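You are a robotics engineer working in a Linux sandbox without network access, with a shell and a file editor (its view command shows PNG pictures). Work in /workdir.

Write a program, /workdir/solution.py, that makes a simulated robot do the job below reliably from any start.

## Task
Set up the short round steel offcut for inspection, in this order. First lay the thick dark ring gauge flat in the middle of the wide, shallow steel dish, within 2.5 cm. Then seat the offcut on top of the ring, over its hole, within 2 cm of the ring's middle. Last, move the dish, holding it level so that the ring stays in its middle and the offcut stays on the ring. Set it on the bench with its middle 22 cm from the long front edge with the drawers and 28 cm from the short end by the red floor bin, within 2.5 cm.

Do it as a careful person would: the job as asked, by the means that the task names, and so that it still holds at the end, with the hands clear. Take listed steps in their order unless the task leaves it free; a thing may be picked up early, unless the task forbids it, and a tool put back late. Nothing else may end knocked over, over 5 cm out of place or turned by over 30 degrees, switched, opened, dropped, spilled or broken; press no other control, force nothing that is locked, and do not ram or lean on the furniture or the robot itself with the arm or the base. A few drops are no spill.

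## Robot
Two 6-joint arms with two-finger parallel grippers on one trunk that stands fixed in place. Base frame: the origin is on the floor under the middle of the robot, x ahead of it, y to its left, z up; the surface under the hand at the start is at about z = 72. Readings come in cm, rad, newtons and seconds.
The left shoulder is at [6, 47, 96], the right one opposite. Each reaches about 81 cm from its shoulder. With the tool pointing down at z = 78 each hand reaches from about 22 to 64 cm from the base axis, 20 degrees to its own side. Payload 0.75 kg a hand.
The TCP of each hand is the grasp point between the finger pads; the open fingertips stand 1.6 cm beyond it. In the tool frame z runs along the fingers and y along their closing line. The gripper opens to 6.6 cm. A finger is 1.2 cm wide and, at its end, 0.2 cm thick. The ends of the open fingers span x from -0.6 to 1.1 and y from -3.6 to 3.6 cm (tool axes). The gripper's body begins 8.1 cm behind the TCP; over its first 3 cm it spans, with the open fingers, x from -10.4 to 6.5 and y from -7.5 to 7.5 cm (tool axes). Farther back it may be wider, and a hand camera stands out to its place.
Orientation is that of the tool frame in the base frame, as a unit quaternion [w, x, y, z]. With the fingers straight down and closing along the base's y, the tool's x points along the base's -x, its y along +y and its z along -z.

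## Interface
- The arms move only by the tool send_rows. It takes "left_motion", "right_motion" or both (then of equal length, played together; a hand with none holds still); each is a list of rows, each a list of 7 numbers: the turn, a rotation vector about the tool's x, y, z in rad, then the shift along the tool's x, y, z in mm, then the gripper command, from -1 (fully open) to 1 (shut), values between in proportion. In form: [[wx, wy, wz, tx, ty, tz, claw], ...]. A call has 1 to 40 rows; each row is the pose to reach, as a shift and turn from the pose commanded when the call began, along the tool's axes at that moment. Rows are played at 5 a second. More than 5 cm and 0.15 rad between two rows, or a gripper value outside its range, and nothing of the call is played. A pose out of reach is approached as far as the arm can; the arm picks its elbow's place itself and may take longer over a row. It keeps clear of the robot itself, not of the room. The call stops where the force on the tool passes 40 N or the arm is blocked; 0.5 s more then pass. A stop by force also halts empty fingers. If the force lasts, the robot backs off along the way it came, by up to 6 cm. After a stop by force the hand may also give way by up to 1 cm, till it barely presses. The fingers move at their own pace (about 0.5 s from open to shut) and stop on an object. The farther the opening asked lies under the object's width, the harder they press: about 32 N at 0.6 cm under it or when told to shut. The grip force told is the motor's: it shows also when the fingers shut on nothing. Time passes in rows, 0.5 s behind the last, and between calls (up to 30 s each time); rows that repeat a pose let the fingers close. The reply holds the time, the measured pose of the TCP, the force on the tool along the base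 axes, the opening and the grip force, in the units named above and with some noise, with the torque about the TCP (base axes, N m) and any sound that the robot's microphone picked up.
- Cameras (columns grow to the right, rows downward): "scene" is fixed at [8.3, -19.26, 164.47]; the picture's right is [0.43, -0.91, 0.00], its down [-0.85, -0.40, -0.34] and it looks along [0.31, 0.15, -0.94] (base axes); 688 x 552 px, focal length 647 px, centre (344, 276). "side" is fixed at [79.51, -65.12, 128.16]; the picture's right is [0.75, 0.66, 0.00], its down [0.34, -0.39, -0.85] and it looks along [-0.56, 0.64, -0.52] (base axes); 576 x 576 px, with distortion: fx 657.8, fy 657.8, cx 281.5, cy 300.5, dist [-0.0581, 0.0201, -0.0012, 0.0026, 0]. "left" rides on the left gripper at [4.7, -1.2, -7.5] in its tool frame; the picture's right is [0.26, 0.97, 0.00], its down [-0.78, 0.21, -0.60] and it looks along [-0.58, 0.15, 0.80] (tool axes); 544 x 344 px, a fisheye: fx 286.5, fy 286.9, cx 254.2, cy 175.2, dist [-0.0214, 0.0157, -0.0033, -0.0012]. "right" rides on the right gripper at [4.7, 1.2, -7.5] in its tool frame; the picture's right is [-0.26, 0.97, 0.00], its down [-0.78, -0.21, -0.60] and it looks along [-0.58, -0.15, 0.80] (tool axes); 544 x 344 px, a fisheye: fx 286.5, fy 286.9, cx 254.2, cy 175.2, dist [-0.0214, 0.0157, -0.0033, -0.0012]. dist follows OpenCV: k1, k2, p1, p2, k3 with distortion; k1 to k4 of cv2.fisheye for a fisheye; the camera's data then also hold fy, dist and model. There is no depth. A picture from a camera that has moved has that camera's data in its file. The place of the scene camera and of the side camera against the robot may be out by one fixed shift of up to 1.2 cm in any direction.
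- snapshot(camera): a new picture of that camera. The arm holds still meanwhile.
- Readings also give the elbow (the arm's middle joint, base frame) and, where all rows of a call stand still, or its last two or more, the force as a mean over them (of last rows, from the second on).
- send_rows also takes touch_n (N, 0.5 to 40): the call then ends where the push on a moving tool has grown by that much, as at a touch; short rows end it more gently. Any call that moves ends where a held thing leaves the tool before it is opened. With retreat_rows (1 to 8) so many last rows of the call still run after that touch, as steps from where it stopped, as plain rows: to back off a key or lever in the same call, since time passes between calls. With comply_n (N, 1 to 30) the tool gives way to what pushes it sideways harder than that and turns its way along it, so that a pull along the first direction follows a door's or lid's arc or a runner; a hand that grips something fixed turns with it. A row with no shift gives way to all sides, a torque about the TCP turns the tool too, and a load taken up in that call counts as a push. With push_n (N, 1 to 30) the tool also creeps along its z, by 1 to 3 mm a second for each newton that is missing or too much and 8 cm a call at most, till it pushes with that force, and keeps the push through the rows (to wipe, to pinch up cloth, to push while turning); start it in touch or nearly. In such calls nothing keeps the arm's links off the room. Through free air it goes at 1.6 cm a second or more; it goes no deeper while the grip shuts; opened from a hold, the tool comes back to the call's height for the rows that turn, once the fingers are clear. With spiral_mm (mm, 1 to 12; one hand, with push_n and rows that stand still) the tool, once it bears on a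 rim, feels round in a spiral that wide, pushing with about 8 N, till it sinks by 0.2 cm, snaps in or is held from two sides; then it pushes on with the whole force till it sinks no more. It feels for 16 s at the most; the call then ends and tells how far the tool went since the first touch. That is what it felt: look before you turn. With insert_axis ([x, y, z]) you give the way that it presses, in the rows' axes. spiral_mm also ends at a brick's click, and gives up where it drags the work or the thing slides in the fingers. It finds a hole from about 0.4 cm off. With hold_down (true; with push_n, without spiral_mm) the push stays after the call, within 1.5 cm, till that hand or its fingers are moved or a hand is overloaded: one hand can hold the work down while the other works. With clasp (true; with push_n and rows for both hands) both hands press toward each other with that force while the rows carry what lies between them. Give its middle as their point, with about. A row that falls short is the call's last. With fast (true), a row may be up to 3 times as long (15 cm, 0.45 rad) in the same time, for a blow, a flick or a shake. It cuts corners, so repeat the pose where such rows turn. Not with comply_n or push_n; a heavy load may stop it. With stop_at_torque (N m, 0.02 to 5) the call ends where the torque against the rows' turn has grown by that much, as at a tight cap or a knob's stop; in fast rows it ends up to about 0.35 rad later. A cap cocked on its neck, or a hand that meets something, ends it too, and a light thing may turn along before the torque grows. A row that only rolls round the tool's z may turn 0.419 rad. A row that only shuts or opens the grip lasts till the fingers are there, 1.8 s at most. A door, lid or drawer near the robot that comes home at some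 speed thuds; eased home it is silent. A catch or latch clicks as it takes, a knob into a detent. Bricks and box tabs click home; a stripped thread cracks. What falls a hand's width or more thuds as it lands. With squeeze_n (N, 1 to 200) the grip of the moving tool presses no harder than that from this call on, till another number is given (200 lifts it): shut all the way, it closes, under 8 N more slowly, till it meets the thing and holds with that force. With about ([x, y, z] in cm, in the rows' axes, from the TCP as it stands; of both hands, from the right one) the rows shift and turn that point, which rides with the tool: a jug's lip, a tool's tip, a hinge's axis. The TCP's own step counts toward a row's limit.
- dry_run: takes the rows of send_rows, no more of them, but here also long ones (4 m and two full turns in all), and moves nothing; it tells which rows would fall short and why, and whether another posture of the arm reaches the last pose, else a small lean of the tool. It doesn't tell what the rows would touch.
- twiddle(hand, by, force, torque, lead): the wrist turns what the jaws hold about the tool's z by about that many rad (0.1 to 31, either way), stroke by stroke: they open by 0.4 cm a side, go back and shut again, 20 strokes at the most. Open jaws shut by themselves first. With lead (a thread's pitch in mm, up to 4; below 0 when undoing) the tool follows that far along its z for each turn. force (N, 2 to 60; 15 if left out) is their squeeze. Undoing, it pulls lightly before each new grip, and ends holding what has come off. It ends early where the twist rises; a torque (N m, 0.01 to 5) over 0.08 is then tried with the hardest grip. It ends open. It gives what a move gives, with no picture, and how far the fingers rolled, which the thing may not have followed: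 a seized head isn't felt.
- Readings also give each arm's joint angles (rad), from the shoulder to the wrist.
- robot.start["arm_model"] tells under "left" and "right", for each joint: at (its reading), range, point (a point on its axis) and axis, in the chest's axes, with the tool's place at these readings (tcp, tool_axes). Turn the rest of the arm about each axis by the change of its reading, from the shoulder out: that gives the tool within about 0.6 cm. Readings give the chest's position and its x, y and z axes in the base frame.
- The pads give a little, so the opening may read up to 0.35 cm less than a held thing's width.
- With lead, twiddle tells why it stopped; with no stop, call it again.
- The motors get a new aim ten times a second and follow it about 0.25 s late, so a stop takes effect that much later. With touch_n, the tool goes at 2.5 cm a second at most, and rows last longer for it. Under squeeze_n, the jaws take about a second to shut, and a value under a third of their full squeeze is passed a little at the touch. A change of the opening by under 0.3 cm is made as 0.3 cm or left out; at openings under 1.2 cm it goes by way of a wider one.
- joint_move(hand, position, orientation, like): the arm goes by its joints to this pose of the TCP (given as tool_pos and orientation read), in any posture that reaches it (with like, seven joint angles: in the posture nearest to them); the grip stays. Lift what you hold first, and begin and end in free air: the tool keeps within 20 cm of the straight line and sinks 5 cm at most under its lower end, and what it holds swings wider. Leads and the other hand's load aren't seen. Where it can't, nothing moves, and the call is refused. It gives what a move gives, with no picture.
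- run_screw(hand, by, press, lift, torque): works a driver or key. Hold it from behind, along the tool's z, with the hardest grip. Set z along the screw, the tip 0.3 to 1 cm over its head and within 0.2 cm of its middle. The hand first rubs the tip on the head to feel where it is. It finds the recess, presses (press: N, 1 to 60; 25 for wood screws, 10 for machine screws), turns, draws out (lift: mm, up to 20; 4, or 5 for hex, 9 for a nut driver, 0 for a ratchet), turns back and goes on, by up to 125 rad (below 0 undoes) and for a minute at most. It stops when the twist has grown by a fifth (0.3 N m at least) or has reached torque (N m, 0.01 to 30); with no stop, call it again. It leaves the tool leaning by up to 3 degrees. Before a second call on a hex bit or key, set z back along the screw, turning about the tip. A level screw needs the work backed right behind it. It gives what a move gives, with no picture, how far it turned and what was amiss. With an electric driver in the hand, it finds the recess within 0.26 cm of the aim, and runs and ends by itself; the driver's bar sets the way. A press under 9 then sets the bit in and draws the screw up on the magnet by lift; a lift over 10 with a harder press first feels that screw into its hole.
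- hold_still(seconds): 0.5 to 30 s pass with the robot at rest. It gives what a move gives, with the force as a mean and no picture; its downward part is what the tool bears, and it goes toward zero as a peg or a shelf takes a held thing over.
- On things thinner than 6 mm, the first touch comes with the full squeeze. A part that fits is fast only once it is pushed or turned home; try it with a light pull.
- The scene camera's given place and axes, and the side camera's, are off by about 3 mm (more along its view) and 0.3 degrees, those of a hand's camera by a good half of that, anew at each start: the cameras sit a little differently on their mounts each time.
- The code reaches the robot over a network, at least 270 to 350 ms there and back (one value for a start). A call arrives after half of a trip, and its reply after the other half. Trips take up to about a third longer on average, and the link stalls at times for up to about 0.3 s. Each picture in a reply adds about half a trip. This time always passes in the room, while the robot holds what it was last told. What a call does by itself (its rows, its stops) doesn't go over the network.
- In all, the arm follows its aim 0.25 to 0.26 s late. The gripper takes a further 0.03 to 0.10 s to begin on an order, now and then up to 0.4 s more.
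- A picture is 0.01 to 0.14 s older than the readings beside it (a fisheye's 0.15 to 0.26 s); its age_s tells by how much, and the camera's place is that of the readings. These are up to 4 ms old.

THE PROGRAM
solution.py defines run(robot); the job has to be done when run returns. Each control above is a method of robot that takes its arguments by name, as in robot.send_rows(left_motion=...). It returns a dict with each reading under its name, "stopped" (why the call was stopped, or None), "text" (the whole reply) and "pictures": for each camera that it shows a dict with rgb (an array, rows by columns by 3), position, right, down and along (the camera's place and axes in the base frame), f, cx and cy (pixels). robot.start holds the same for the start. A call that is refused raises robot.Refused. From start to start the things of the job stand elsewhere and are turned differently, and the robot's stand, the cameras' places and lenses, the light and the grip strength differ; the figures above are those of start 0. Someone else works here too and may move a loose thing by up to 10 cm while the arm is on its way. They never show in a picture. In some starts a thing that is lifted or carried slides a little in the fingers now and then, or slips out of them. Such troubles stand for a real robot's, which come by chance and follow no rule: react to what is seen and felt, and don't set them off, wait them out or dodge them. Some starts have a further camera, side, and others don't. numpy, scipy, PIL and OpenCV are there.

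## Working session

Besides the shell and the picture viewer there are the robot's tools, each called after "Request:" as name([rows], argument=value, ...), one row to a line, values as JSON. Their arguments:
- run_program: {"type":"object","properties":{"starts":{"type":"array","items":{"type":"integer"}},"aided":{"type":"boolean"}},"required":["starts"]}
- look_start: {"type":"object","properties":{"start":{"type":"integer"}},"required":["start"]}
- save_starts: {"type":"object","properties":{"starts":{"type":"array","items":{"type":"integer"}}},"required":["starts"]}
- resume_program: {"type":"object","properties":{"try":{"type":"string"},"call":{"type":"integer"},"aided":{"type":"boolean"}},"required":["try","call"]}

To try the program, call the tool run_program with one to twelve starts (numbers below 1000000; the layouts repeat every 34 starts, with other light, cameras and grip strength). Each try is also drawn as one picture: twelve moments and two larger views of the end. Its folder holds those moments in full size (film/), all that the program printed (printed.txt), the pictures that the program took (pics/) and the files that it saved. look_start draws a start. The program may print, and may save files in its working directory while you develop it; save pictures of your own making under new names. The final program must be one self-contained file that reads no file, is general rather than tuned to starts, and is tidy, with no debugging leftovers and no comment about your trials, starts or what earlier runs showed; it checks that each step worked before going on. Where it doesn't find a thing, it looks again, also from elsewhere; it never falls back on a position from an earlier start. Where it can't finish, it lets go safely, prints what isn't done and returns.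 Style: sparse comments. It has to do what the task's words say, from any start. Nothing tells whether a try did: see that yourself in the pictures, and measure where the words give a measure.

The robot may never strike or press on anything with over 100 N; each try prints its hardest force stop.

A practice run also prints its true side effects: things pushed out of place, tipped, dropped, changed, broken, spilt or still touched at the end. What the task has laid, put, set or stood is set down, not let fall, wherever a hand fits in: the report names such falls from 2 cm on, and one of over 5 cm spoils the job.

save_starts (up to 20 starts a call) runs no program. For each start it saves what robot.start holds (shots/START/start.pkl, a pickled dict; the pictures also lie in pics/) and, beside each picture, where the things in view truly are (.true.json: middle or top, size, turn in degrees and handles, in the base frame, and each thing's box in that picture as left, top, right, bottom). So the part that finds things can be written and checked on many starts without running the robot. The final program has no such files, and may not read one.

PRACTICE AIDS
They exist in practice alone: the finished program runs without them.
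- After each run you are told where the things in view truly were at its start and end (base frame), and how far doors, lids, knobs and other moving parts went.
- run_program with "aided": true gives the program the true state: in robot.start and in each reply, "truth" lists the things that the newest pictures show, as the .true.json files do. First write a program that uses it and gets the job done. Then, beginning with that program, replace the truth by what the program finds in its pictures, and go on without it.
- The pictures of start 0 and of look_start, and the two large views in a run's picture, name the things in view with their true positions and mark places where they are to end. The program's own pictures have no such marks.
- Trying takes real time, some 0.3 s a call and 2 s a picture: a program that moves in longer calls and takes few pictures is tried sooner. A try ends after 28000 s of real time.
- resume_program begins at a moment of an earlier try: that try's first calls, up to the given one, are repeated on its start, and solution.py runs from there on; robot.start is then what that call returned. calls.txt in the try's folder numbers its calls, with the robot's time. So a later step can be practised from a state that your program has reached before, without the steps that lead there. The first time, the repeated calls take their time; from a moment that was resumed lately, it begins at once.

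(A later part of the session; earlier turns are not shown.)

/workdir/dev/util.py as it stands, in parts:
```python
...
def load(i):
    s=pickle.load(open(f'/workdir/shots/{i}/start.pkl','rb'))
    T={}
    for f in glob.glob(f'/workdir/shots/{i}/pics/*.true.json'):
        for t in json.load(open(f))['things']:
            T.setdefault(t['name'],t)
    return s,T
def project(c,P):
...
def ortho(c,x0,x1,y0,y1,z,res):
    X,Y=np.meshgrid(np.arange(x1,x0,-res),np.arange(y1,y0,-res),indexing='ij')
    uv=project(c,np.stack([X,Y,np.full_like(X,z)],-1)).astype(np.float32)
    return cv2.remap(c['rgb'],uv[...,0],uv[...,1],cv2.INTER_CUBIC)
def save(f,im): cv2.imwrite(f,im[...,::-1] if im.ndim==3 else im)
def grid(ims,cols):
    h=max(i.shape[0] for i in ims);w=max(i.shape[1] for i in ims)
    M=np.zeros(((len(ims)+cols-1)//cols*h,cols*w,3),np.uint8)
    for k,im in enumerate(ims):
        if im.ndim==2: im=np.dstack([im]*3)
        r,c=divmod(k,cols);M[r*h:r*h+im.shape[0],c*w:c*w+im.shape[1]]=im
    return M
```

View /workdir/dev/m1.png

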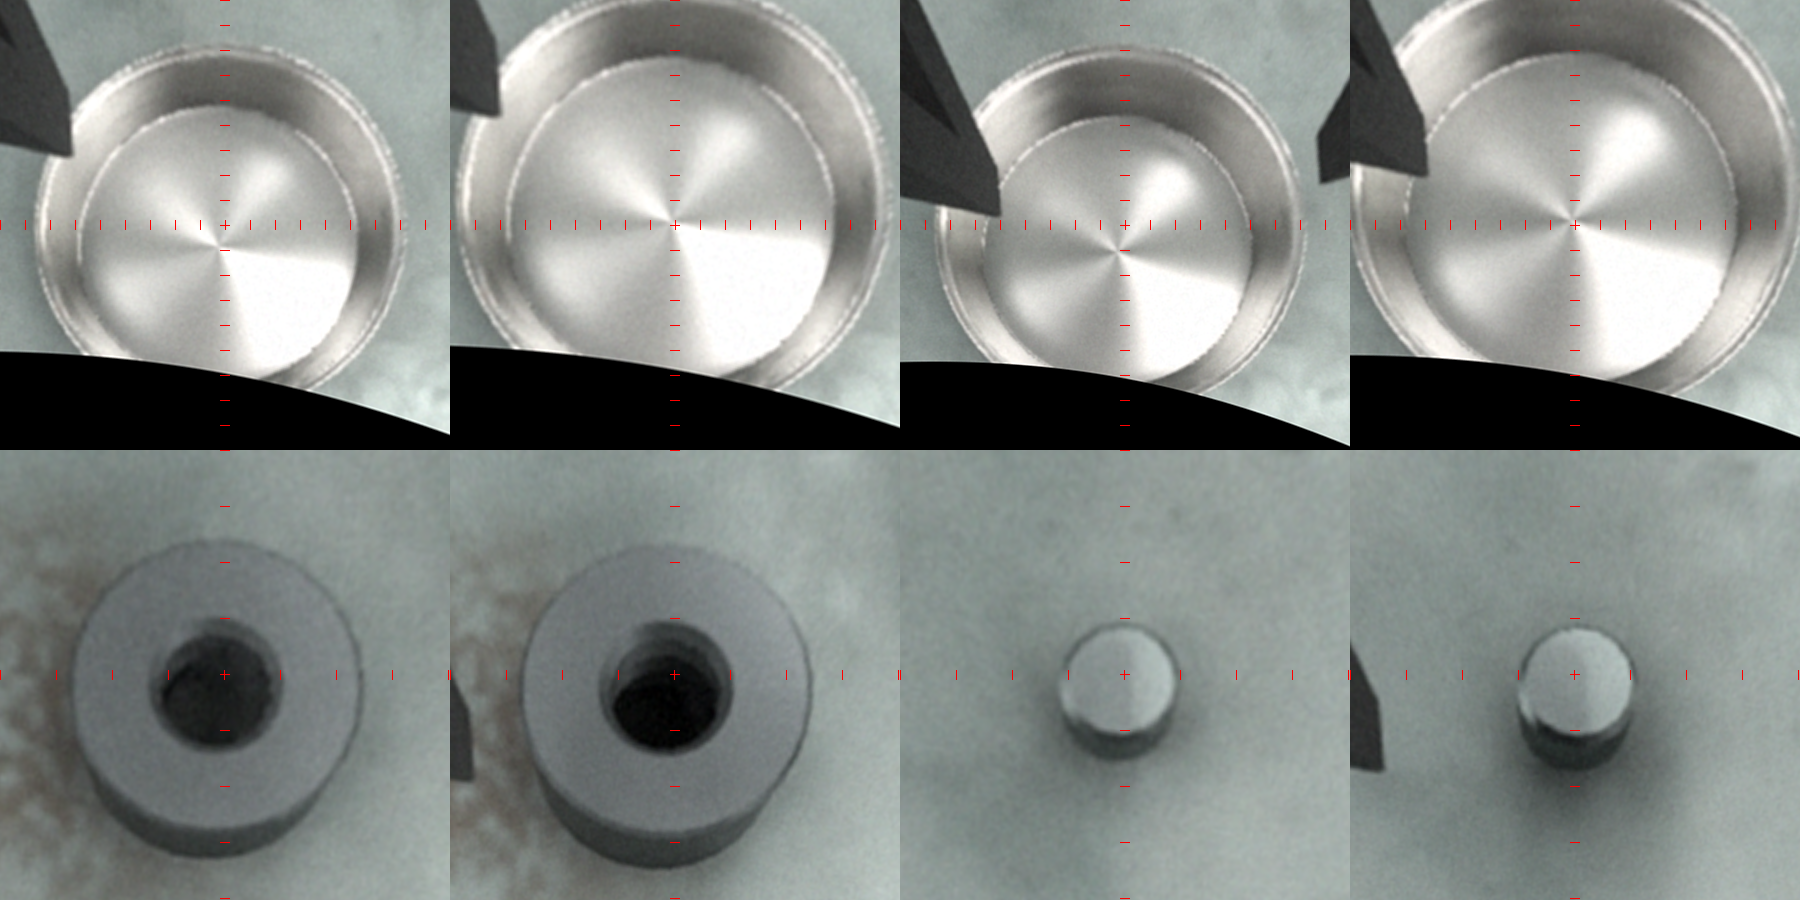

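```bash
cd /workdir/dev; cat > t4.py <<'E'
from reg import *
# platform front face: look at plane sweeps x=const from side cameras, and z=const from scene cameras
for z in (80,81,82,83,84,85):
    xs=[]
    for i in (0,1,7,10,14,15,30,2,8,29):
        s,T=load(i);c=s['pictures']['scene']
        X,Y=np.meshgrid(np.arange(10,24,.1),np.arange(-25,0,.5),indexing='ij')
        uv=project(c,np.stack([X,Y,np.full_like(X,z)],-1)).astype(np.float32)
        g=np.median(cv2.remap(c['rgb'].astype(np.float32).mean(2),uv[...,0],uv[...,1],1),1)
        k=np.argmax(np.abs(np.gradient(g))>1.5); xs.append(10+.1*k)
    print(z,np.round(xs,1),round(np.std(xs),2))
for i in (1,2,3,6,9):
    s,T=load(i);c=s['pictures']['side']
    for x in (16,):
        Zs,Y=np.meshgrid(np.arange(74,90,.1),np.arange(-30,-15,.5),indexing='ij')
        uv=project(c,np.stack([np.full_like(Y,x),Y,Zs],-1)).astype(np.float32)
        g=np.median(cv2.remap(c['rgb'].astype(np.float32).mean(2),uv[...,0],uv[...,1],1),1)
        d=np.abs(np.gradient(g));print(i,[round(74+.1*k,1) for k in range(1,len(d)-1) if d[k]>1.2 and d[k]>=d[k-1] and d[k]>d[k+1]])
for i in range(40):
    s,T=load(i);c=s['pictures']['scene'];r=[]
    for x in (25,40,55):
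        Y=np.arange(-90,60.);uv=project(c,np.stack([0*Y+x,Y,0*Y+72],-1));ok=(uv>0).all(1)&(uv<[688,552]).all(1)
        r.append((int(Y[ok].min()),int(Y[ok].max())))
    b=T.get('bolt')
    print(i,r,b and b['centre'],end=' | ' if i%2==0 else '\n')
E
python3 t4.py
```

```text
80 [17.6 18.5 19.5 17.5 19.  17.3 17.4 18.1 18.8 18.3] 0.71
81 [17.5 18.3 19.1 17.3 18.8 17.2 17.2 18.  18.8 18.2] 0.68
82 [17.4 18.1 18.8 17.2 18.7 17.1 17.  18.1 18.7 18.2] 0.67
83 [17.2 18.  18.4 17.2 18.6 17.  16.8 18.3 18.6 18.1] 0.66
84 [17.1 17.8 18.1 17.1 18.5 16.9 16.5 18.2 18.5 18.1] 0.68
85 [17.  17.6 17.7 17.  18.4 16.8 16.3 18.3 18.5 18. ] 0.72
1 [75.8, 76.3, 82.2]
2 [76.1, 76.6, 82.7]
3 [74.4, 74.9, 75.5, 81.5]
6 [76.7, 77.1, 77.5, 83.5, 83.8]
9 [76.2, 76.7, 77.2, 83.1]
0 [(-61, 48), (-57, 59), (-53, 59)] [61.5, -2.0, 72.9] | 1 [(-73, 53), (-70, 59), (-68, 59)] [49.0, -3.6, 72.9]
2 [(-40, 53), (-41, 53), (-41, 52)] [49.5, -2.0, 72.9] | 3 [(-58, 44), (-53, 55), (-48, 50)] [52.3, -2.0, 72.9]
4 [(-73, 59), (-65, 59), (-48, 50)] [59.0, -15.8, 72.9] | 5 [(-66, 44), (-69, 41), (-73, 37)] [54.0, -25.4, 72.9]
6 [(-83, 45), (-78, 47), (-73, 49)] [54.0, -4.9, 72.9] | 7 [(-66, 51), (-70, 53), (-74, 55)] [49.0, -9.8, 72.9]
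8 [(-42, 59), (-47, 56), (-34, 42)] [54.0, 6.2, 72.9] | 9 [(-63, 39), (-69, 33), (-76, 27)] [59.0, -7.4, 72.9]
10 [(-69, 59), (-70, 59), (-70, 59)] [54.0, -14.6, 72.9] | 11 [(-57, 43), (-55, 39), (-54, 36)] [54.0, -13.2, 72.9]
12 [(-73, 17), (-73, 17), (-73, 16)] [49.0, -22.2, 72.9] | 13 [(-52, 49), (-63, 38), (-74, 27)] None
14 [(-83, 59), (-67, 58), (-50, 46)] [45.0, -2.0, 72.9] | 15 [(-51, 37), (-54, 37), (-57, 36)] [54.0, -8.1, 72.9]
16 [(-70, 39), (-62, 42), (-55, 8)] [46.9, -7.0, 72.9] | 17 [(-58, 59), (-64, 59), (-46, 50)] [59.0, 2.3, 72.9]
18 [(-83, 48), (-90, 41), (-87, 35)] [49.0, -21.0, 72.9] | 19 [(-64, 40), (-62, 37), (-60, 35)] None
20 [(-65, 49), (-67, 42), (-65, 36)] [54.0, -20.1, 72.9] | 21 [(-62, 47), (-52, 57), (-42, 59)] [50.3, -2.0, 72.9]
22 [(-64, 59), (-49, 59), (-35, 56)] [59.0, -8.2, 72.9] | 23 [(-61, 46), (-62, 41), (-63, 35)] [54.0, -7.3, 72.9]
24 [(-63, 59), (-66, 52), (-61, 44)] None | 25 [(-63, 40), (-62, 38), (-61, 36)] [54.0, -11.7, 72.9]
26 [(-71, 59), (-62, 56), (-37, 45)] [49.0, -8.4, 72.9] | 27 [(-48, 54), (-45, 57), (-42, 59)] [54.0, 4.6, 72.9]
28 [(-85, 48), (-88, 41), (-85, 34)] [49.0, -18.8, 72.9] | 29 [(-55, 36), (-55, 41), (-54, 45)] [54.0, 1.7, 72.9]
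30 [(-71, 59), (-72, 59), (-73, 59)] None | 31 [(-71, 38), (-64, 46), (-57, 53)] [54.0, -12.0, 72.9]
32 [(-48, 39), (-50, 32), (-5, 25)] [54.0, -1.0, 72.9] | 33 [(-51, 51), (-45, 57), (-40, 59)] [54.0, 4.1, 72.9]
34 [(-71, 59), (-66, 59), (-61, 59)] [61.5, -2.0, 72.9] | 35 [(-81, 32), (-66, 13), (-50, -6)] [49.0, -3.6, 72.9]
36 [(-41, 48), (-41, 48), (-41, 48)] [49.5, -2.0, 72.9] | 37 [(-64, 54), (-63, 49), (-63, 43)] [52.3, -2.0, 72.9]
38 [(-52, 53), (-69, 59), (-59, 51)] [59.0, -15.8, 72.9] | 39 [(-90, 7), (-90, 13), (-84, 19)] [54.0, -25.4, 72.9]
```

```bash
cd /workdir/dev; cat > vis.py <<'E'
import cv2
import numpy as np
from scipy.optimize import least_squares
from scipy.spatial.transform import Rotation

BENCH_Z = 72.0
DISH_R, DISH_H, FLOOR_R, FLOOR_H = 7.25, 4.2, 6.5, 0.2
RING_R, RING_H, HOLE_R = 2.55, 2.4, 1.1
CUT_R, CUT_H = 1.03, 1.4


def turn(vector):
    return Rotation.from_rotvec(vector).as_matrix()


def blur(image, sigma):
    return cv2.GaussianBlur(image, (0, 0), sigma)


class View:
    """A picture with its camera; maps between pixels and the base frame."""

    def __init__(self, picture):
        self.lens = picture
        self.place = np.array(picture["position"], float)
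        self.axes = np.array([picture[k] for k in ("right", "down", "along")], float)
        self.rgb = picture["rgb"].astype(np.float32)
        self.fisheye = picture.get("model") == "fisheye"
        self.grey = np.log(blur(self.rgb.mean(2), 0.6) + 8)
        smooth = blur(self.rgb, 1.0)
        level = np.log(smooth.mean(2) + 8)
        slope = np.hypot(cv2.Sobel(level, cv2.CV_32F, 1, 0), cv2.Sobel(level, cv2.CV_32F, 0, 1)) / 8
        busy = (slope > 0.035) | (smooth.max(2) > 245)
        if self.fisheye:
            busy |= smooth.mean(2) < 70
        self.plain = 1.0 - cv2.dilate(busy.astype(np.float32), np.ones((5, 5)))

    def moved(self, error, pivot):
        other = object.__new__(View)
        other.__dict__.update(self.__dict__)
        R = turn(error[:3])
        other.place = pivot + error[3:] + R @ (self.place - pivot)
        other.axes = self.axes @ R.T
        return other

    def _bend(self, angle):
        k, t = self.lens["dist"], angle * angle
        return 1 + t * (k[0] + t * (k[1] + t * (k[2] + t * k[3])))

    def project(self, points):
        x, y, z = np.moveaxis((points - self.place) @ self.axes.T, -1, 0)
        if self.fisheye:
            r = np.hypot(x, y) + 1e-9
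            angle = np.minimum(np.arctan2(r, z), 1.5)
            scale = angle * self._bend(angle) / r
        else:
            scale = 1 / np.maximum(z, 1e-3)
        c = self.lens
        return np.stack([c["cx"] + c["f"] * x * scale, c["cy"] + c.get("fy", c["f"]) * y * scale], -1)

    def on_plane(self, pixels, z):
        c = self.lens
        a, b = (pixels[..., 0] - c["cx"]) / c["f"], (pixels[..., 1] - c["cy"]) / c.get("fy", c["f"])
        depth = np.ones_like(a)
        if self.fisheye:
            r = angle = np.hypot(a, b) + 1e-9
            for _ in range(5):
                angle = r / self._bend(angle)
            depth = r / np.tan(angle)
        ray = np.stack([a, b, depth], -1) @ self.axes
        return self.place + ray * (z - self.place[2]) / ray[..., 2:]

    def flat(self, image, origin, shape, step, z):
        """The image laid out on the level plane z (rows along x), and where it is seen."""
        x, y = np.meshgrid(origin[0] + step * np.arange(shape[0]), origin[1] + step * np.arange(shape[1]), indexing="ij")
        points = np.stack([x, y, np.full_like(x, z)], -1)
        uv = self.project(points).astype(np.float32)
        seen = (uv > 1).all(-1) & (uv < np.array(image.shape[1::-1]) - 2).all(-1)
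        seen &= self.place[2] - z > 0.4 * np.linalg.norm(points - self.place, axis=-1)
        return cv2.remap(image, uv[..., 0], uv[..., 1], cv2.INTER_LINEAR, borderMode=cv2.BORDER_REPLICATE), seen


class Sheet:
    """Edge directions of a view on a level plane, for matching circles."""

    def __init__(self, view, low, high, z, step, soft):
        self.origin, self.step = np.array(low, float), step
        shape = np.ceil((np.array(high) - low) / step).astype(int) + 1
        grey, seen = view.flat(view.grey, low, shape, step, z)
        self.grey = grey = blur(grey, 0.8)
        self.seen = cv2.erode(seen.astype(np.float32), np.ones((5, 5)))
        gx, gy = np.gradient(grey)
        size = np.hypot(gx, gy) + 1e-9
        self.ux, self.uy = gx / size, gy / size
        self.edge = self.seen * size ** 2 / (size ** 2 + soft ** 2)

    def band(self, inner, outer):
        n = int(outer / self.step) + 2
        x, y = np.mgrid[-n:n + 1, -n:n + 1] * self.step
        r = np.hypot(x, y)
        weight = np.clip(np.minimum(r - inner, outer - r) / self.step + 0.5, 0, 1)
        return weight / weight.sum(), np.arctan2(y, x)

    def sum(self, image, kernel):
        return cv2.filter2D(image, cv2.CV_32F, kernel.astype(np.float32), borderType=cv2.BORDER_CONSTANT)

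    def mean(self, image, inner, outer):
        kernel = self.band(inner, outer)[0]
        return self.sum(image * self.seen, kernel) / np.maximum(self.sum(self.seen, kernel), 1e-3)

    def circle(self, radius, width, sign=0):
        """How well a circle fits round each cell; sign 1 is bright inside, -1 dark inside, 0 either."""
        kernel, angle = self.band(radius - width / 2, radius + width / 2)
        if sign:
            a, b, c, s = -sign * self.ux, -sign * self.uy, np.cos(angle), np.sin(angle)
        else:
            a, b, c, s = self.ux ** 2 - self.uy ** 2, 2 * self.ux * self.uy, np.cos(2 * angle), np.sin(2 * angle)
        fit = self.sum(a * self.edge, kernel * c) + self.sum(b * self.edge, kernel * s)
        return np.maximum(fit, 0) / np.maximum(self.sum(self.seen, kernel), 0.6)

    def peaks(self, score, count=3):
        top = np.argwhere((score == cv2.dilate(score, np.ones((9, 9)))) & (score > 0.05))
        found = []
        for i, j in sorted(top, key=lambda c: -score[tuple(c)])[:count]:
            i0, j0 = max(i - 2, 0), max(j - 2, 0)
            weight = np.maximum(score[i0:i + 3, j0:j + 3] - 0.8 * score[i, j], 0)
            cell = (np.indices(weight.shape) * weight).sum((1, 2)) / weight.sum() + (i0, j0)
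            found.append((self.origin + self.step * cell, float(score[i, j])))
        return found


def sheet_for(view, low, high, z, pad):
    middle = np.r_[(np.array(low) + high) / 2, z]
    step = float(np.clip(np.linalg.norm(middle - view.place) / view.lens["f"], 0.05, 0.14))
    return Sheet(view, np.array(low) - pad, np.array(high) + pad, z, step, 0.015)


def tint(view, sheet, z):
    rgb = view.flat(view.rgb, sheet.origin, sheet.grey.shape, sheet.step, z)[0]
    return (rgb.max(2) - rgb.min(2)) / (rgb.max(2) + 20)


def find_dish(view, low, high, base=BENCH_Z):
    sheet = sheet_for(view, low, high, base + DISH_H, DISH_R + 0.5)
    rim = sheet.circle(DISH_R, 0.4)
    shine = sheet.mean(sheet.grey, 2.8, 5.5) - sheet.mean(sheet.grey, 7.8, 9)
    return sheet.peaks(rim * np.clip(1 + 2 * shine, 0, 1))


def find_ring(view, low, high, base=BENCH_Z):
    z = base + RING_H
    sheet = sheet_for(view, low, high, z, RING_R + 0.5)
    fit = np.sqrt(sheet.circle(RING_R, 0.2) * sheet.circle(HOLE_R, 0.25, -1))
    plain = np.clip(1.3 - sheet.mean(sheet.edge, 1.6, 2.1), 0, 1)
    grey = np.clip(2.5 - 5 * sheet.mean(tint(view, sheet, z), 1.4, 2.3), 0, 1)
    return sheet.peaks(fit * plain * grey)


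def find_offcut(view, low, high, base=BENCH_Z):
    z = base + CUT_H
    sheet = sheet_for(view, low, high, z, 3)
    fit = sheet.circle(CUT_R, 0.2, 1)
    plain = np.clip(1.35 - sheet.mean(sheet.edge, 1.9, 3.0), 0, 1)
    grey = np.clip(2.5 - 5 * sheet.mean(tint(view, sheet, z), -1, 0.8), 0, 1)
    return sheet.peaks(fit * plain * grey)
E
cat > t5.py <<'E'
from vis import *
from util import load
import time
for i in range(40):
    s,T=load(i);v=View(s['pictures']['scene']);out=[]
    t=time.time()
    for n,f in(('steel parts dish',find_dish),('thread ring gauge',find_ring),('steel offcut',find_offcut)):
        r=f(v,(14,-75),(66,35));c=np.array(T[n]['centre'][:2])
        good=[x for x in r if np.linalg.norm(x[0]-c)<2.5];bad=[x for x in r if np.linalg.norm(x[0]-c)>=2.5]
        out.append('%s %.2f/%.2f %s'%(np.round(good[0][0]-c,2) if good else None,good[0][1] if good else 0,bad[0][1] if bad else 0,np.round(bad[0][0]) if bad and bad[0][1]>.35 else ''))
    print(i,' | '.join(out))
print(time.time()-t)
E
python3 t5.py
```

```text
0 [-0.47 -0.76] 0.67/0.00  | [-0.19 -1.13] 0.76/0.31  | [-0.37 -1.11] 0.89/0.59 [52. 27.]
1 [0.09 1.75] 0.66/0.59 [ 34. -33.] | [0.19 1.36] 0.82/0.34  | [0.26 1.31] 0.81/0.60 [52. 27.]
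2 [0.57 0.7 ] 0.60/0.00  | [0.71 0.38] 0.91/0.31  | [0.7  0.32] 0.88/0.59 [ 56. -41.]
3 [0.81 0.32] 0.68/0.00  | [1.14 0.13] 0.85/0.32  | [0.98 0.2 ] 0.81/0.63 [67. 17.]
4 [-0.02  0.72] 0.60/0.75 [ 42. -40.] | [-0.52  1.07] 0.85/0.36 [ 19. -20.] | [-0.68  1.05] 0.95/0.61 [ 36. -62.]
5 [-0.7   1.41] 0.52/0.42 [ 70. -64.] | [-1.22  0.11] 0.92/0.31  | [-1.16  0.17] 0.81/0.73 [ 25. -39.]
6 [0.08 1.61] 0.57/0.00  | [-0.78 -0.18] 0.94/0.31  | [-0.84 -0.16] 0.98/0.78 [69. 33.]
7 [0.76 0.65] 0.66/0.50 [36. 37.] | [0.78 0.16] 0.84/0.44 [ 12. -49.] | [0.73 0.14] 0.90/0.62 [ 60. -74.]
8 [ 0.73 -0.46] 0.68/0.00  | [ 0.89 -0.73] 0.82/0.32  | [ 0.92 -0.78] 0.85/0.62 [ 69. -21.]
9 [-0.17  0.92] 0.67/0.60 [ 41. -39.] | [-0.27  0.76] 0.87/0.42 [ 26. -35.] | [-0.29  0.66] 0.84/0.62 [17. -4.]
10 [-0.64  1.85] 0.66/0.57 [ 33. -32.] | [-0.48  1.45] 0.84/0.33  | [-0.57  1.44] 0.94/0.59 [ 42. -59.]
11 [-0.25 -0.36] 0.70/0.00  | [-0.08 -0.51] 0.90/0.31  | [ 0.01 -0.55] 0.89/0.57 [ 24. -39.]
12 [0.43 1.67] 0.65/0.65 [ 43. -41.] | [-0.01  1.31] 0.90/0.38 [ 64. -40.] | [-0.03  1.3 ] 0.84/0.55 [17. 11.]
13 [0.53 0.97] 0.73/0.70 [ 59. -28.] | [0.98 1.01] 0.90/0.40 [ 21. -40.] | [0.98 1.  ] 0.87/0.60 [32. 38.]
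14 [ 0.7  -0.73] 0.70/0.00  | [ 1.06 -0.73] 0.60/0.38 [ 22. -37.] | [ 1.05 -0.78] 0.92/0.62 [35.  2.]
15 [-1.02  0.52] 0.67/0.58 [ 36. -32.] | [-0.75  0.23] 0.84/0.38 [ 50. -54.] | [-0.76  0.26] 0.67/0.64 [34. 15.]
16 [0.88 0.64] 0.66/0.62 [ 42. -36.] | [0.98 0.47] 0.88/0.35  | [0.95 0.5 ] 0.88/0.59 [ 18. -58.]
17 [-1.12  0.55] 0.62/0.00  | [-0.85  0.39] 0.81/0.38 [33. 28.] | [-0.87  0.43] 0.96/0.63 [23. 23.]
18 [-0.    1.39] 0.58/0.52 [ 47. -44.] | [0.13 0.9 ] 0.87/0.32  | [0.08 0.93] 0.80/0.71 [21. 38.]
19 [0.21 1.44] 0.63/0.72 [ 52. -29.] | [0.29 1.21] 0.86/0.36 [ 39. -22.] | [0.47 1.35] 0.82/0.57 [57. 23.]
20 [0.28 1.86] 0.65/0.00  | [-0.69 -0.15] 0.81/0.32  | [-0.74 -0.11] 0.86/0.59 [ 31. -64.]
21 [-1.19  0.47] 0.59/0.61 [ 35. -32.] | [-0.88  0.82] 0.87/0.34  | [-0.84  0.86] 0.84/0.56 [ 11. -65.]
22 [-0.81  1.03] 0.71/0.00  | [-0.84 -0.57] 0.88/0.37 [21.  2.] | [-0.86 -0.6 ] 0.83/0.61 [ 12. -54.]
23 [0.76 1.62] 0.68/0.00  | [-0.02 -0.43] 0.89/0.33  | [-0.02 -0.4 ] 0.95/0.62 [56. 26.]
24 [0.64 0.75] 0.63/0.00  | [-0.33 -1.16] 0.85/0.33  | [-0.24 -1.14] 0.96/0.59 [69. 34.]
25 [ 1.23 -0.08] 0.64/0.61 [ 32. -40.] | [1.36 0.13] 0.90/0.36 [ 19. -61.] | [1.36 0.15] 0.90/0.55 [ 33. -58.]
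26 [0.54 1.42] 0.62/0.50 [ 38. -26.] | [0.76 1.18] 0.90/0.33  | [0.78 1.18] 0.81/0.65 [65. 35.]
27 [-1.16  0.42] 0.47/0.33  | [-0.97  0.62] 0.83/0.33  | [-1.03  0.75] 0.81/0.57 [ 39. -28.]
28 [-0.04 -1.3 ] 0.57/0.00  | [ 0.38 -1.09] 0.87/0.32  | [ 0.36 -1.05] 0.84/0.63 [ 27. -70.]
29 [-2.    1.19] 0.49/0.00  | [0.54 0.25] 0.87/0.38 [ 22. -41.] | [0.49 0.36] 0.85/0.57 [ 37. -46.]
30 [-1.24  0.72] 0.61/0.53 [ 29. -36.] | [-0.64  0.5 ] 0.74/0.42 [ 53. -66.] | [-0.85  0.52] 0.93/0.59 [20. 38.]
31 [0.18 1.03] 0.34/0.43 [ 42. -42.] | [-0.12  1.46] 0.91/0.37 [ 68. -37.] | [-0.1   1.48] 0.90/0.63 [ 25. -46.]
32 [ 0.68 -0.12] 0.67/0.51 [ 32. -23.] | [ 0.77 -0.44] 0.91/0.35  | [ 0.77 -0.48] 0.96/0.55 [23. 38.]
33 [0.38 0.92] 0.69/0.00  | [0.22 0.89] 0.89/0.39 [40. 24.] | [0.31 1.02] 0.79/0.63 [35. 38.]
34 [-0.47  0.64] 0.64/0.60 [ 36. -33.] | [-0.48  0.33] 0.81/0.31  | [-0.51  0.26] 0.92/0.56 [59. 22.]
35 [-0.49 -0.43] 0.70/0.00  | [-0.56 -0.87] 0.93/0.35 [ 62. -35.] | [-0.48 -0.84] 0.91/0.54 [ 50. -40.]
36 [-1.37 -0.02] 0.64/0.38 [35. 43.] | [-1.29 -0.27] 0.91/0.38 [26. 33.] | [-1.26 -0.32] 0.94/0.60 [ 30. -26.]
37 [-0.15  1.8 ] 0.62/0.53 [ 33. -26.] | [0.02 1.26] 0.87/0.33  | [0.09 1.31] 0.95/0.67 [ 24. -30.]
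38 [-0.1   1.79] 0.59/0.00  | [1.24 0.02] 0.84/0.30  | [ 1.22 -0.03] 0.91/0.56 [ 51. -61.]
39 [-0.72  1.73] 0.67/0.38 [ 69. -35.] | [ 0.47 -0.85] 0.82/0.42 [ 25. -12.] | [ 0.46 -0.93] 0.75/0.71 [ 26. -11.]
0.43150925636291504
```

```bash
cd /workdir/dev; cat > t6.py <<'E'
from vis import *
from util import load,save,grid,ortho
ims=[]
for i in (0,2,4,5,6,13,17,19,20,26,27,38):
    s,T=load(i);v=View(s['pictures']['scene'])
    c=np.array(T['thread ring gauge']['centre'][:2]);off=find_ring(v,c-3,c+3)[0][0]-c
    p=np.array(T['steel parts dish']['centre'][:2])+off;w=9
    im=ortho(s['pictures']['scene'],p[0]-w,p[0]+w,p[1]-w,p[1]+w,76.2,w/180)[:360,:360].copy()
    for a in range(0,360,30): cv2.ellipse(im,(180,180),(146,146),0,a,a+5,(255,0,0),1)
    ims.append(im)
save('m1.png',grid(ims,4))
E
python3 t6.py
```

```text
(no output)
```

View /workdir/dev/m1.png

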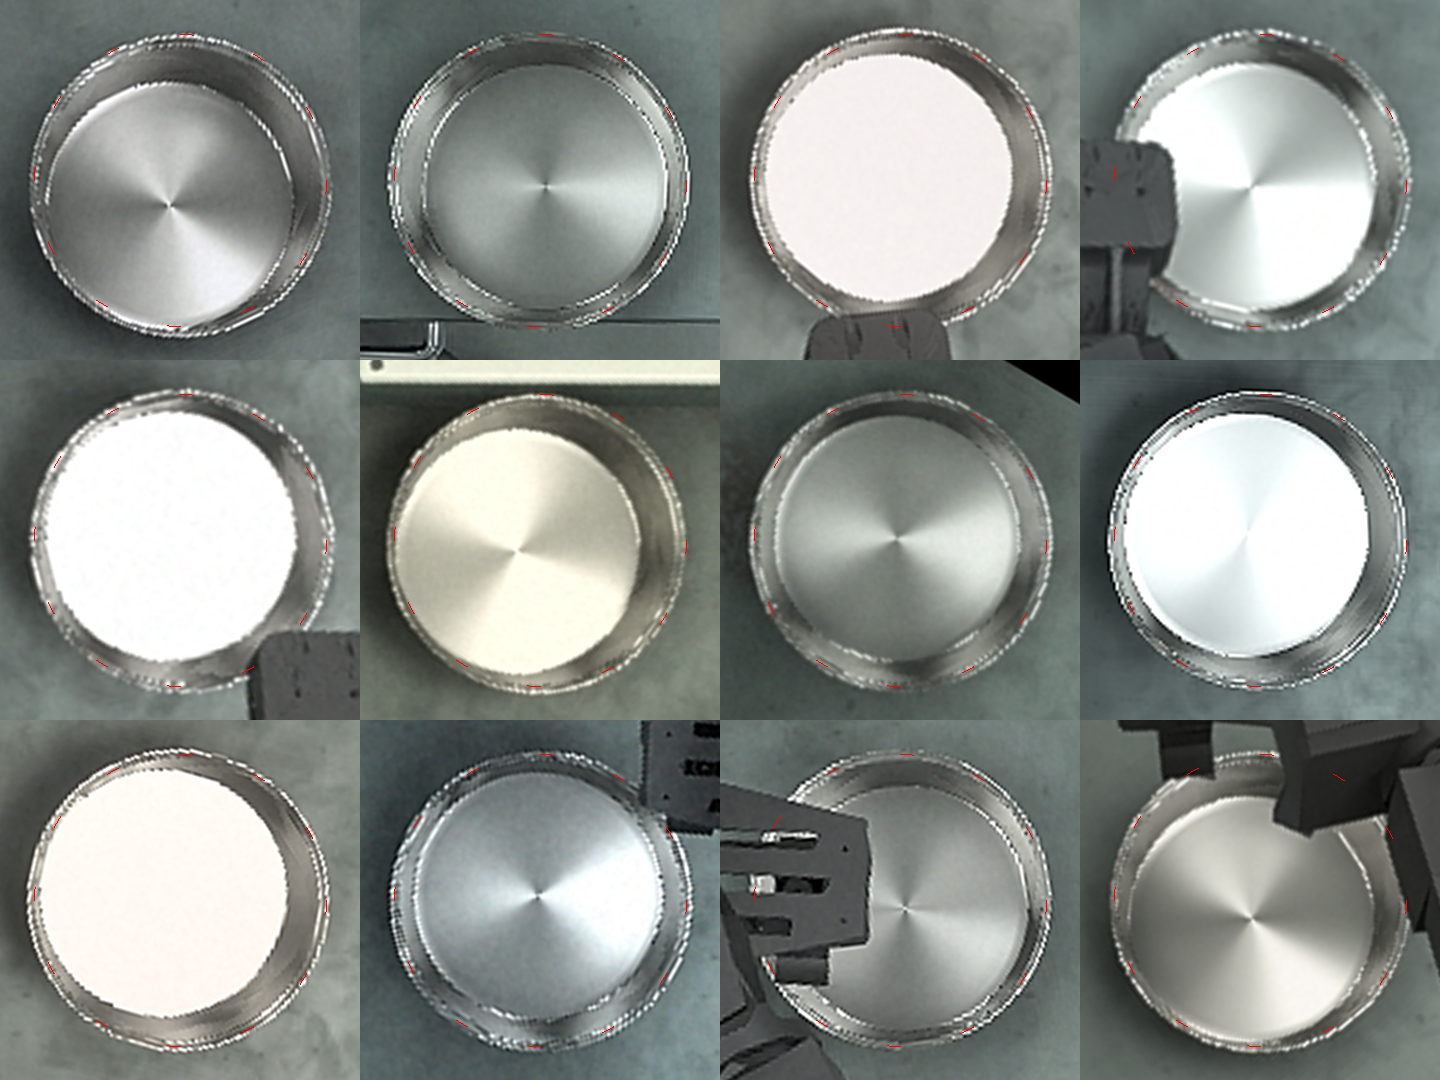

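```bash
cd /workdir/dev; python3 - <<'E'
s=open('vis.py').read()
s=s.replace("self.edge = self.seen * size ** 2 / (size ** 2 + soft ** 2)","self.busy = size ** 2 / (size ** 2 + soft ** 2)\n        self.edge = self.seen * size ** 2 / (cv2.dilate(size, np.ones((5, 5))) ** 2 + soft ** 2)")
s=s.replace("sheet.mean(sheet.edge,","sheet.mean(sheet.busy,")
a=s.index("def sheet_for");b=s.index("def tint")
s=s[:a]+'''def sheets(view, low, high, pad, *levels):
    middle = np.r_[(np.array(low) + high) / 2, levels[0]]
    step = float(np.clip(np.linalg.norm(middle - view.place) / view.lens["f"], 0.04, 0.12))
    return [Sheet(view, np.array(low) - pad, np.array(high) + pad, z, step, 0.012) for z in levels]


'''+s[b:]
a=s.index("def find_dish");b=s.index("def find_ring")
s=s[:a]+'''def find_dish(view, low, high, base=BENCH_Z):
    top, bottom = sheets(view, low, high, DISH_R + 1, base + DISH_H, base + FLOOR_H)
    rim = top.circle(DISH_R, 0.5) - top.circle(DISH_R + 0.75, 0.5)
    fit = np.maximum(rim, 0) ** 0.6 * bottom.circle(FLOOR_R, 0.35) ** 0.4
    shine = top.mean(top.grey, 2.8, 5.5) - top.mean(top.grey, 7.8, 9)
    return top.peaks(1.5 * fit * np.clip(1.2 + 2 * shine, 0, 1))


'''+s[b:]
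s=s.replace("sheet = sheet_for(view, low, high, z, RING_R + 0.5)","sheet, = sheets(view, low, high, RING_R + 0.5, z)").replace("sheet = sheet_for(view, low, high, z, 3)","sheet, = sheets(view, low, high, 3, z)")
s=s.replace("7.25, 4.2, 6.5","7.3, 4.1, 6.5")
open('vis.py','w').write(s)
E
python3 t5.py
```

```text
0 [-0.42 -1.07] 0.29/0.22  | [-0.29 -1.15] 0.44/0.20  | [-0.41 -1.13] 0.51/0.35 
1 [0.4 1.5] 0.34/0.23  | [0.1 1.4] 0.52/0.19  | [0.24 1.32] 0.38/0.36 [ 37. -36.]
2 [0.6  0.48] 0.24/0.19  | [0.69 0.35] 0.60/0.17  | [0.67 0.29] 0.47/0.32 
3 [1.04 0.18] 0.30/0.00  | [1.09 0.19] 0.46/0.17  | [0.98 0.17] 0.40/0.42 [ 35. -30.]
4 [-0.53  0.9 ] 0.41/0.36 [ 42. -40.] | [-0.54  1.08] 0.59/0.21  | [-0.64  1.06] 0.51/0.39 [ 36. -62.]
5 [-1.17  0.03] 0.32/0.26  | [-1.23  0.1 ] 0.65/0.23  | [-1.2   0.14] 0.44/0.40 [ 13. -44.]
6 [-0.85 -0.3 ] 0.35/0.00  | [-0.77 -0.18] 0.65/0.21  | [-0.83 -0.14] 0.61/0.40 [ 31. -64.]
7 [0.73 0.36] 0.28/0.25  | [0.7  0.18] 0.53/0.21  | [0.66 0.18] 0.55/0.44 [ 60. -74.]
8 [ 1.08 -0.72] 0.29/0.00  | [ 0.89 -0.8 ] 0.57/0.23  | [ 0.92 -0.8 ] 0.42/0.44 [ 36. -15.]
9 [-0.23  0.56] 0.38/0.25  | [-0.26  0.74] 0.61/0.27  | [-0.31  0.7 ] 0.45/0.35 [ 39. -26.]
10 [-0.56  1.5 ] 0.37/0.24  | [-0.57  1.5 ] 0.57/0.21  | [-0.6   1.48] 0.61/0.35 [ 42. -59.]
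11 [-0.21 -0.53] 0.51/0.00  | [-0.06 -0.45] 0.65/0.20  | [ 0.02 -0.52] 0.48/0.42 [56. 21.]
12 [0.15 1.18] 0.38/0.26  | [0.02 1.34] 0.66/0.18  | [-0.02  1.35] 0.49/0.38 [ 30. -34.]
13 [0.9  1.12] 0.40/0.26  | [0.97 1.01] 0.60/0.23  | [0.98 0.98] 0.46/0.40 [32. 38.]
14 [ 1.06 -0.83] 0.39/0.24  | [ 1.06 -0.7 ] 0.43/0.26  | [ 1.02 -0.76] 0.47/0.37 [ 24. -29.]
15 [-0.69  0.25] 0.31/0.23  | [-0.8   0.27] 0.53/0.22  | [-0.79  0.24] 0.31/0.31 
16 [1.01 0.42] 0.36/0.28  | [1.  0.5] 0.63/0.23  | [0.97 0.51] 0.52/0.37 [ 29. -50.]
17 [-0.99  0.38] 0.35/0.17  | [-0.8   0.38] 0.55/0.20  | [-0.81  0.42] 0.67/0.42 [61. 17.]
18 [0.17 0.88] 0.32/0.24  | [0.09 0.87] 0.62/0.22  | [0.02 0.94] 0.43/0.45 [21. 37.]
19 [0.27 1.32] 0.38/0.33  | [0.41 1.19] 0.56/0.19  | [0.48 1.37] 0.44/0.40 [57. 23.]
20 [-0.77 -0.19] 0.35/0.23  | [-0.67 -0.14] 0.48/0.19  | [-0.71 -0.08] 0.48/0.40 [56. 21.]
21 [-0.98  0.8 ] 0.38/0.25  | [-0.89  0.85] 0.61/0.22  | [-0.85  0.88] 0.41/0.38 [ 41. -43.]
22 [-0.9  -0.72] 0.30/0.00  | [-0.8  -0.55] 0.63/0.20  | [-0.86 -0.58] 0.42/0.39 [ 31. -57.]
23 [-0.18 -0.41] 0.43/0.26  | [ 0.01 -0.41] 0.60/0.20  | [-0.01 -0.4 ] 0.57/0.42 [56. 26.]
24 [-0.4  -1.22] 0.39/0.24  | [-0.29 -1.15] 0.62/0.19  | [-0.2  -1.14] 0.59/0.41 [56. 20.]
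25 [ 1.31 -0.04] 0.42/0.28  | [1.38 0.17] 0.58/0.20  | [1.38 0.13] 0.42/0.40 [42. 15.]
26 [0.6  1.22] 0.35/0.00  | [0.8  1.19] 0.60/0.18  | [0.79 1.18] 0.39/0.37 [ 27. -62.]
27 [-0.9   0.82] 0.21/0.20  | [-0.98  0.61] 0.52/0.19  | [-0.99  0.69] 0.48/0.35 
28 [ 0.2  -1.13] 0.39/0.17  | [ 0.4  -1.08] 0.62/0.18  | [ 0.37 -1.09] 0.53/0.44 [52. 16.]
29 [0.52 0.38] 0.22/0.24  | [0.44 0.24] 0.51/0.24  | [0.47 0.36] 0.38/0.35 
30 [-1.02  0.52] 0.26/0.19  | [-0.82  0.6 ] 0.47/0.19  | [-0.92  0.54] 0.55/0.35 [20. 38.]
31 [0.01 1.25] 0.20/0.20  | [-0.13  1.43] 0.65/0.18  | [-0.12  1.45] 0.43/0.36 [40.  6.]
32 [ 0.54 -0.44] 0.40/0.20  | [ 0.78 -0.44] 0.63/0.20  | [ 0.78 -0.47] 0.59/0.34 
33 [0.31 0.98] 0.32/0.19  | [0.22 0.87] 0.56/0.26  | [0.33 0.99] 0.43/0.37 [35. 38.]
34 [-0.2   0.33] 0.31/0.25  | [-0.51  0.28] 0.48/0.18  | [-0.55  0.23] 0.52/0.34 
35 [-0.7  -0.92] 0.44/0.26  | [-0.57 -0.84] 0.66/0.19  | [-0.48 -0.78] 0.54/0.40 [ 45. -29.]
36 [-1.33 -0.31] 0.28/0.19  | [-1.31 -0.31] 0.68/0.27  | [-1.3  -0.33] 0.55/0.38 [ 30. -26.]
37 [-0.24  1.56] 0.38/0.18  | [0.04 1.25] 0.63/0.20  | [0.13 1.29] 0.59/0.43 [62. 23.]
38 [0.22 1.78] 0.29/0.00  | [ 1.17 -0.01] 0.50/0.19  | [ 1.19 -0.06] 0.49/0.35 
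39 [-0.93  1.71] 0.27/0.20  | [ 0.41 -0.79] 0.55/0.25  | [ 0.44 -0.87] 0.49/0.34 
0.7881581783294678
```

```bash
cd /workdir/dev; python3 - <<'E'
s=open('vis.py').read()
s=s.replace("self.busy = size ** 2 / (size ** 2 + soft ** 2)\n        self.edge = self.seen * size ** 2 / (cv2.dilate(size, np.ones((5, 5))) ** 2 + soft ** 2)","self.edge = self.seen * size ** 2 / (size ** 2 + soft ** 2)")
s=s.replace("sheet.mean(sheet.busy,","sheet.mean(sheet.edge,")
s=s.replace("z, step, 0.012)","z, step, 0.015)")
a=s.index("def find_dish")
s=s[:a]+'''def trace(view, middle, z, radius, sign):
    """Fits a circle to the edge near it. Returns its middle, its radius and the share of it that shows."""
    angles = np.linspace(0, 2 * np.pi, 48, endpoint=False)
    out = np.stack([np.cos(angles), np.sin(angles)], -1)
    pixel = np.linalg.norm(np.r_[middle, z] - view.place) / view.lens["f"]
    reach = max(0.2, 2 * pixel)
    radii = radius + np.linspace(-reach, reach, 21)

    def sample(r):
        xy = middle + out[:, None] * r[:, None]
        uv = view.project(np.dstack([xy, np.full(xy.shape[:2], z)])).astype(np.float32)
        return cv2.remap(view.grey, uv[..., 0], uv[..., 1], cv2.INTER_LINEAR, borderMode=cv2.BORDER_REPLICATE)

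    step = sample(radii - pixel) - sample(radii + pixel)
    step = step * sign if sign else np.abs(step)
    best = step.argmax(1)
    good = (step.max(1) > 0.045) & (best > 0) & (best < 20)
    basis, offset = np.c_[out, np.ones(48)], radii[best] - radius
    weight = good.astype(float)
    for scale in (3, 2, 1, 0.7, 0.7):
        fit = np.linalg.solve(basis.T * weight @ basis + np.diag([0.5, 0.5, 1]), basis.T * weight @ offset)
        weight = good / (1 + ((offset - basis @ fit) / (scale * max(pixel, 0.06))) ** 4)
    return middle + fit[:2], radius + fit[2], float(weight.mean())


def find_dish(view, low, high, base=BENCH_Z):
    top, bottom = sheets(view, low, high, DISH_R + 1, base + DISH_H, base + FLOOR_H)
    fit = np.sqrt(top.circle(DISH_R, 0.45) * bottom.circle(FLOOR_R, 0.35))
    alone = np.clip(1.15 - top.circle(DISH_R + 0.8, 0.5), 0, 1)
    shine = top.mean(top.grey, 2.8, 5.5) - top.mean(top.grey, 7.8, 9)
    return top.peaks(fit * alone * np.clip(1.2 + 2 * shine, 0, 1))


def find_ring(view, low, high, base=BENCH_Z):
    z = base + RING_H
    sheet, = sheets(view, low, high, RING_R + 0.5, z)
    fit = np.sqrt(sheet.circle(RING_R, 0.2) * sheet.circle(HOLE_R, 0.25, -1))
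    plain = np.clip(1.3 - sheet.mean(sheet.edge, 1.6, 2.1), 0, 1)
    grey = np.clip(2.5 - 5 * sheet.mean(tint(view, sheet, z), 1.4, 2.3), 0, 1)
    found = []
    for xy, score in sheet.peaks(fit * plain * grey):
        xy, radius, share = trace(view, xy, z, RING_R, 0)
        found.append((xy, np.sqrt(score * share),radius))
    return sorted(found, key=lambda f: -f[1])


def find_offcut(view, low, high, base=BENCH_Z):
    z = base + CUT_H
    sheet, = sheets(view, low, high, 3, z)
    fit = sheet.circle(CUT_R, 0.2, 1)
    plain = np.clip(1.35 - sheet.mean(sheet.edge, 1.9, 3.0), 0, 1)
    grey = np.clip(2.5 - 5 * sheet.mean(tint(view, sheet, z), -1, 0.8), 0, 1)
    found = []
    for xy, score in sheet.peaks(fit * plain * grey, 8):
        xy, radius, share = trace(view, xy, z, CUT_R, 1)
        found.append((xy, score * share,radius))
    return sorted(found, key=lambda f: -f[1])
'''
open('vis.py','w').write(s)
s=open('t5.py').read()
s=s.replace("out.append(","out.append(('r%.2f '%good[0][2] if good and len(good[0])>2 else '')+")
open('t5.py','w').write(s)
E
python3 t5.py
```

```text
0 [-0.3  -1.02] 0.54/0.00  | r2.66 [-0.18 -1.17] 0.70/0.31  | r1.00 [-0.42 -1.14] 0.83/0.36 [52. 27.]
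1 [0.43 1.55] 0.52/0.38 [ 34. -33.] | r2.63 [0.21 1.39] 0.77/0.33  | r0.94 [0.21 1.31] 0.81/0.40 [ 50. -59.]
2 [0.63 0.65] 0.41/0.00  | r2.52 [0.7  0.33] 0.90/0.35 [49. 38.] | r0.98 [0.66 0.3 ] 0.75/0.30 
3 [1.15 0.2 ] 0.56/0.00  | r2.67 [1.15 0.19] 0.84/0.25  | r0.95 [0.98 0.2 ] 0.68/0.30 
4 [-0.55  0.86] 0.66/0.45 [ 42. -40.] | r2.47 [-0.56  1.1 ] 0.90/0.31  | r0.95 [-0.64  1.06] 0.94/0.41 [ 36. -63.]
5 [-1.11  0.  ] 0.48/0.36 [73. 24.] | r2.48 [-1.23  0.12] 0.95/0.32  | r0.96 [-1.16  0.15] 0.77/0.46 [ 25. -39.]
6 [-0.88 -0.43] 0.60/0.00  | r2.52 [-0.78 -0.17] 0.95/0.36 [ 66. -34.] | r0.95 [-0.79 -0.16] 0.96/0.44 [ 31. -64.]
7 [0.95 0.4 ] 0.48/0.31  | r2.66 [0.73 0.19] 0.79/0.40 [ 12. -49.] | r0.98 [0.66 0.17] 0.93/0.42 [45. -7.]
8 [ 1.09 -0.71] 0.49/0.34  | r2.52 [ 0.85 -0.8 ] 0.83/0.30  | r0.94 [ 0.89 -0.8 ] 0.80/0.29 
9 [-0.23  0.44] 0.64/0.37 [ 41. -39.] | r2.50 [-0.28  0.73] 0.87/0.35 [ 26. -35.] | r0.95 [-0.29  0.71] 0.86/0.33 
10 [-0.54  1.45] 0.59/0.33  | r2.65 [-0.49  1.49] 0.81/0.35 [ 68. -28.] | r0.97 [-0.61  1.49] 0.96/0.41 [ 34. -42.]
11 [-0.26 -0.56] 0.77/0.00  | r2.52 [-0.09 -0.44] 0.95/0.32  | r0.97 [ 0.04 -0.54] 0.87/0.26 
12 [0.2  1.13] 0.66/0.38 [ 43. -41.] | r2.53 [0.01 1.37] 0.91/0.35 [ 63. -40.] | r0.96 [-0.02  1.33] 0.89/0.34 
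13 [0.85 1.09] 0.61/0.36 [ 73. -27.] | r2.47 [0.96 1.02] 0.93/0.35 [ 21. -40.] | r0.94 [0.96 0.97] 0.92/0.36 [ 35. -45.]
14 [ 1.14 -0.97] 0.63/0.39 [24. 27.] | r2.58 [ 1.08 -0.63] 0.67/0.32  | r0.94 [ 1.01 -0.74] 0.93/0.35 [35.  2.]
15 [-0.63  0.2 ] 0.59/0.36 [ 36. -32.] | r2.60 [-0.77  0.27] 0.71/0.40 [ 49. -54.] | r0.95 [-0.79  0.24] 0.67/0.30 
16 [1.02 0.34] 0.65/0.38 [ 42. -36.] | r2.55 [1.  0.5] 0.87/0.30  | r0.97 [0.99 0.53] 0.90/0.44 [ 18. -58.]
17 [-0.97  0.4 ] 0.51/0.00  | r2.53 [-0.78  0.36] 0.76/0.33  | r1.01 [-0.81  0.43] 0.94/0.32 
18 [0.17 0.87] 0.48/0.29  | r2.52 [0.09 0.89] 0.83/0.40 [ 20. -46.] | r0.95 [0.04 0.94] 0.84/0.39 [29. -1.]
19 [0.32 1.27] 0.63/0.42 [ 52. -29.] | r2.49 [0.43 1.18] 0.89/0.32  | r0.96 [0.5  1.35] 0.84/0.29 
20 [-0.8  -0.29] 0.62/0.00  | r2.63 [-0.65 -0.23] 0.75/0.33  | r0.97 [-0.69 -0.09] 0.82/0.38 [ 31. -64.]
21 [-0.97  0.76] 0.63/0.35  | r2.50 [-0.92  0.84] 0.91/0.30  | r0.93 [-0.84  0.89] 0.83/0.34 
22 [-0.91 -0.7 ] 0.54/0.00  | r2.49 [-0.83 -0.56] 0.93/0.36 [ 21. -22.] | r0.94 [-0.85 -0.59] 0.87/0.27 
23 [-0.15 -0.38] 0.70/0.00  | r2.51 [ 0.01 -0.42] 0.90/0.34  | r0.98 [ 0.01 -0.39] 0.94/0.37 [ 32. -59.]
24 [-0.39 -1.26] 0.64/0.00  | r2.49 [-0.27 -1.17] 0.90/0.32  | r0.97 [-0.2  -1.14] 0.96/0.28 
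25 [ 1.33 -0.09] 0.68/0.39 [ 32. -40.] | r2.48 [1.39 0.17] 0.93/0.33  | r0.94 [1.38 0.16] 0.87/0.36 [ 33. -58.]
26 [0.55 1.27] 0.52/0.00  | r2.51 [0.8  1.19] 0.90/0.34  | r0.93 [0.79 1.18] 0.79/0.47 [ 27. -62.]
27 [-0.93  0.96] 0.35/0.35  | r2.52 [-1.    0.55] 0.87/0.27  | r0.96 [-1.    0.69] 0.78/0.33 
28 [ 0.16 -1.16] 0.64/0.28  | r2.50 [ 0.42 -1.1 ] 0.91/0.38 [ 16. -53.] | r0.99 [ 0.38 -1.08] 0.84/0.51 [ 27. -70.]
29 [0.53 0.45] 0.46/0.32  | r2.64 [0.53 0.26] 0.77/0.31  | r0.95 [0.46 0.35] 0.77/0.31 
30 [-0.82  0.45] 0.48/0.31  | r2.72 [-0.67  0.53] 0.74/0.45 [ 53. -66.] | r0.95 [-0.91  0.56] 0.94/0.38 [ 35. -45.]
31 [0.13 1.25] 0.33/0.32  | r2.52 [-0.16  1.42] 0.94/0.29  | r0.94 [-0.13  1.44] 0.85/0.34 
32 [ 0.53 -0.45] 0.62/0.35 [ 32. -25.] | r2.51 [ 0.77 -0.42] 0.95/0.38 [20.  3.] | r0.98 [ 0.8  -0.48] 0.94/0.23 
33 [0.17 1.11] 0.51/0.00  | r2.51 [0.21 0.85] 0.93/0.41 [40. 24.] | r0.95 [0.33 0.99] 0.71/0.27 
34 [-0.18  0.35] 0.52/0.36 [ 36. -33.] | r2.66 [-0.49  0.36] 0.80/0.30  | r0.97 [-0.58  0.25] 0.86/0.35 [59. 22.]
35 [-0.72 -0.97] 0.74/0.00  | r2.53 [-0.59 -0.81] 0.94/0.32  | r0.98 [-0.48 -0.78] 0.91/0.26 
36 [-1.33 -0.29] 0.44/0.00  | r2.54 [-1.33 -0.32] 0.94/0.39 [26. 33.] | r0.96 [-1.31 -0.33] 0.92/0.35 
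37 [-0.29  1.64] 0.55/0.00  | r2.50 [0.07 1.25] 0.91/0.34  | r0.98 [0.12 1.27] 0.95/0.39 [ 37. -62.]
38 [1.28 0.15] 0.47/0.00  | r2.66 [1.21 0.04] 0.77/0.23  | r0.96 [ 1.18 -0.04] 0.84/0.28 
39 [ 0.65 -0.87] 0.43/0.00  | r2.55 [ 0.39 -0.75] 0.76/0.33  | r1.01 [ 0.42 -0.86] 0.74/0.34 
0.8187496662139893
```

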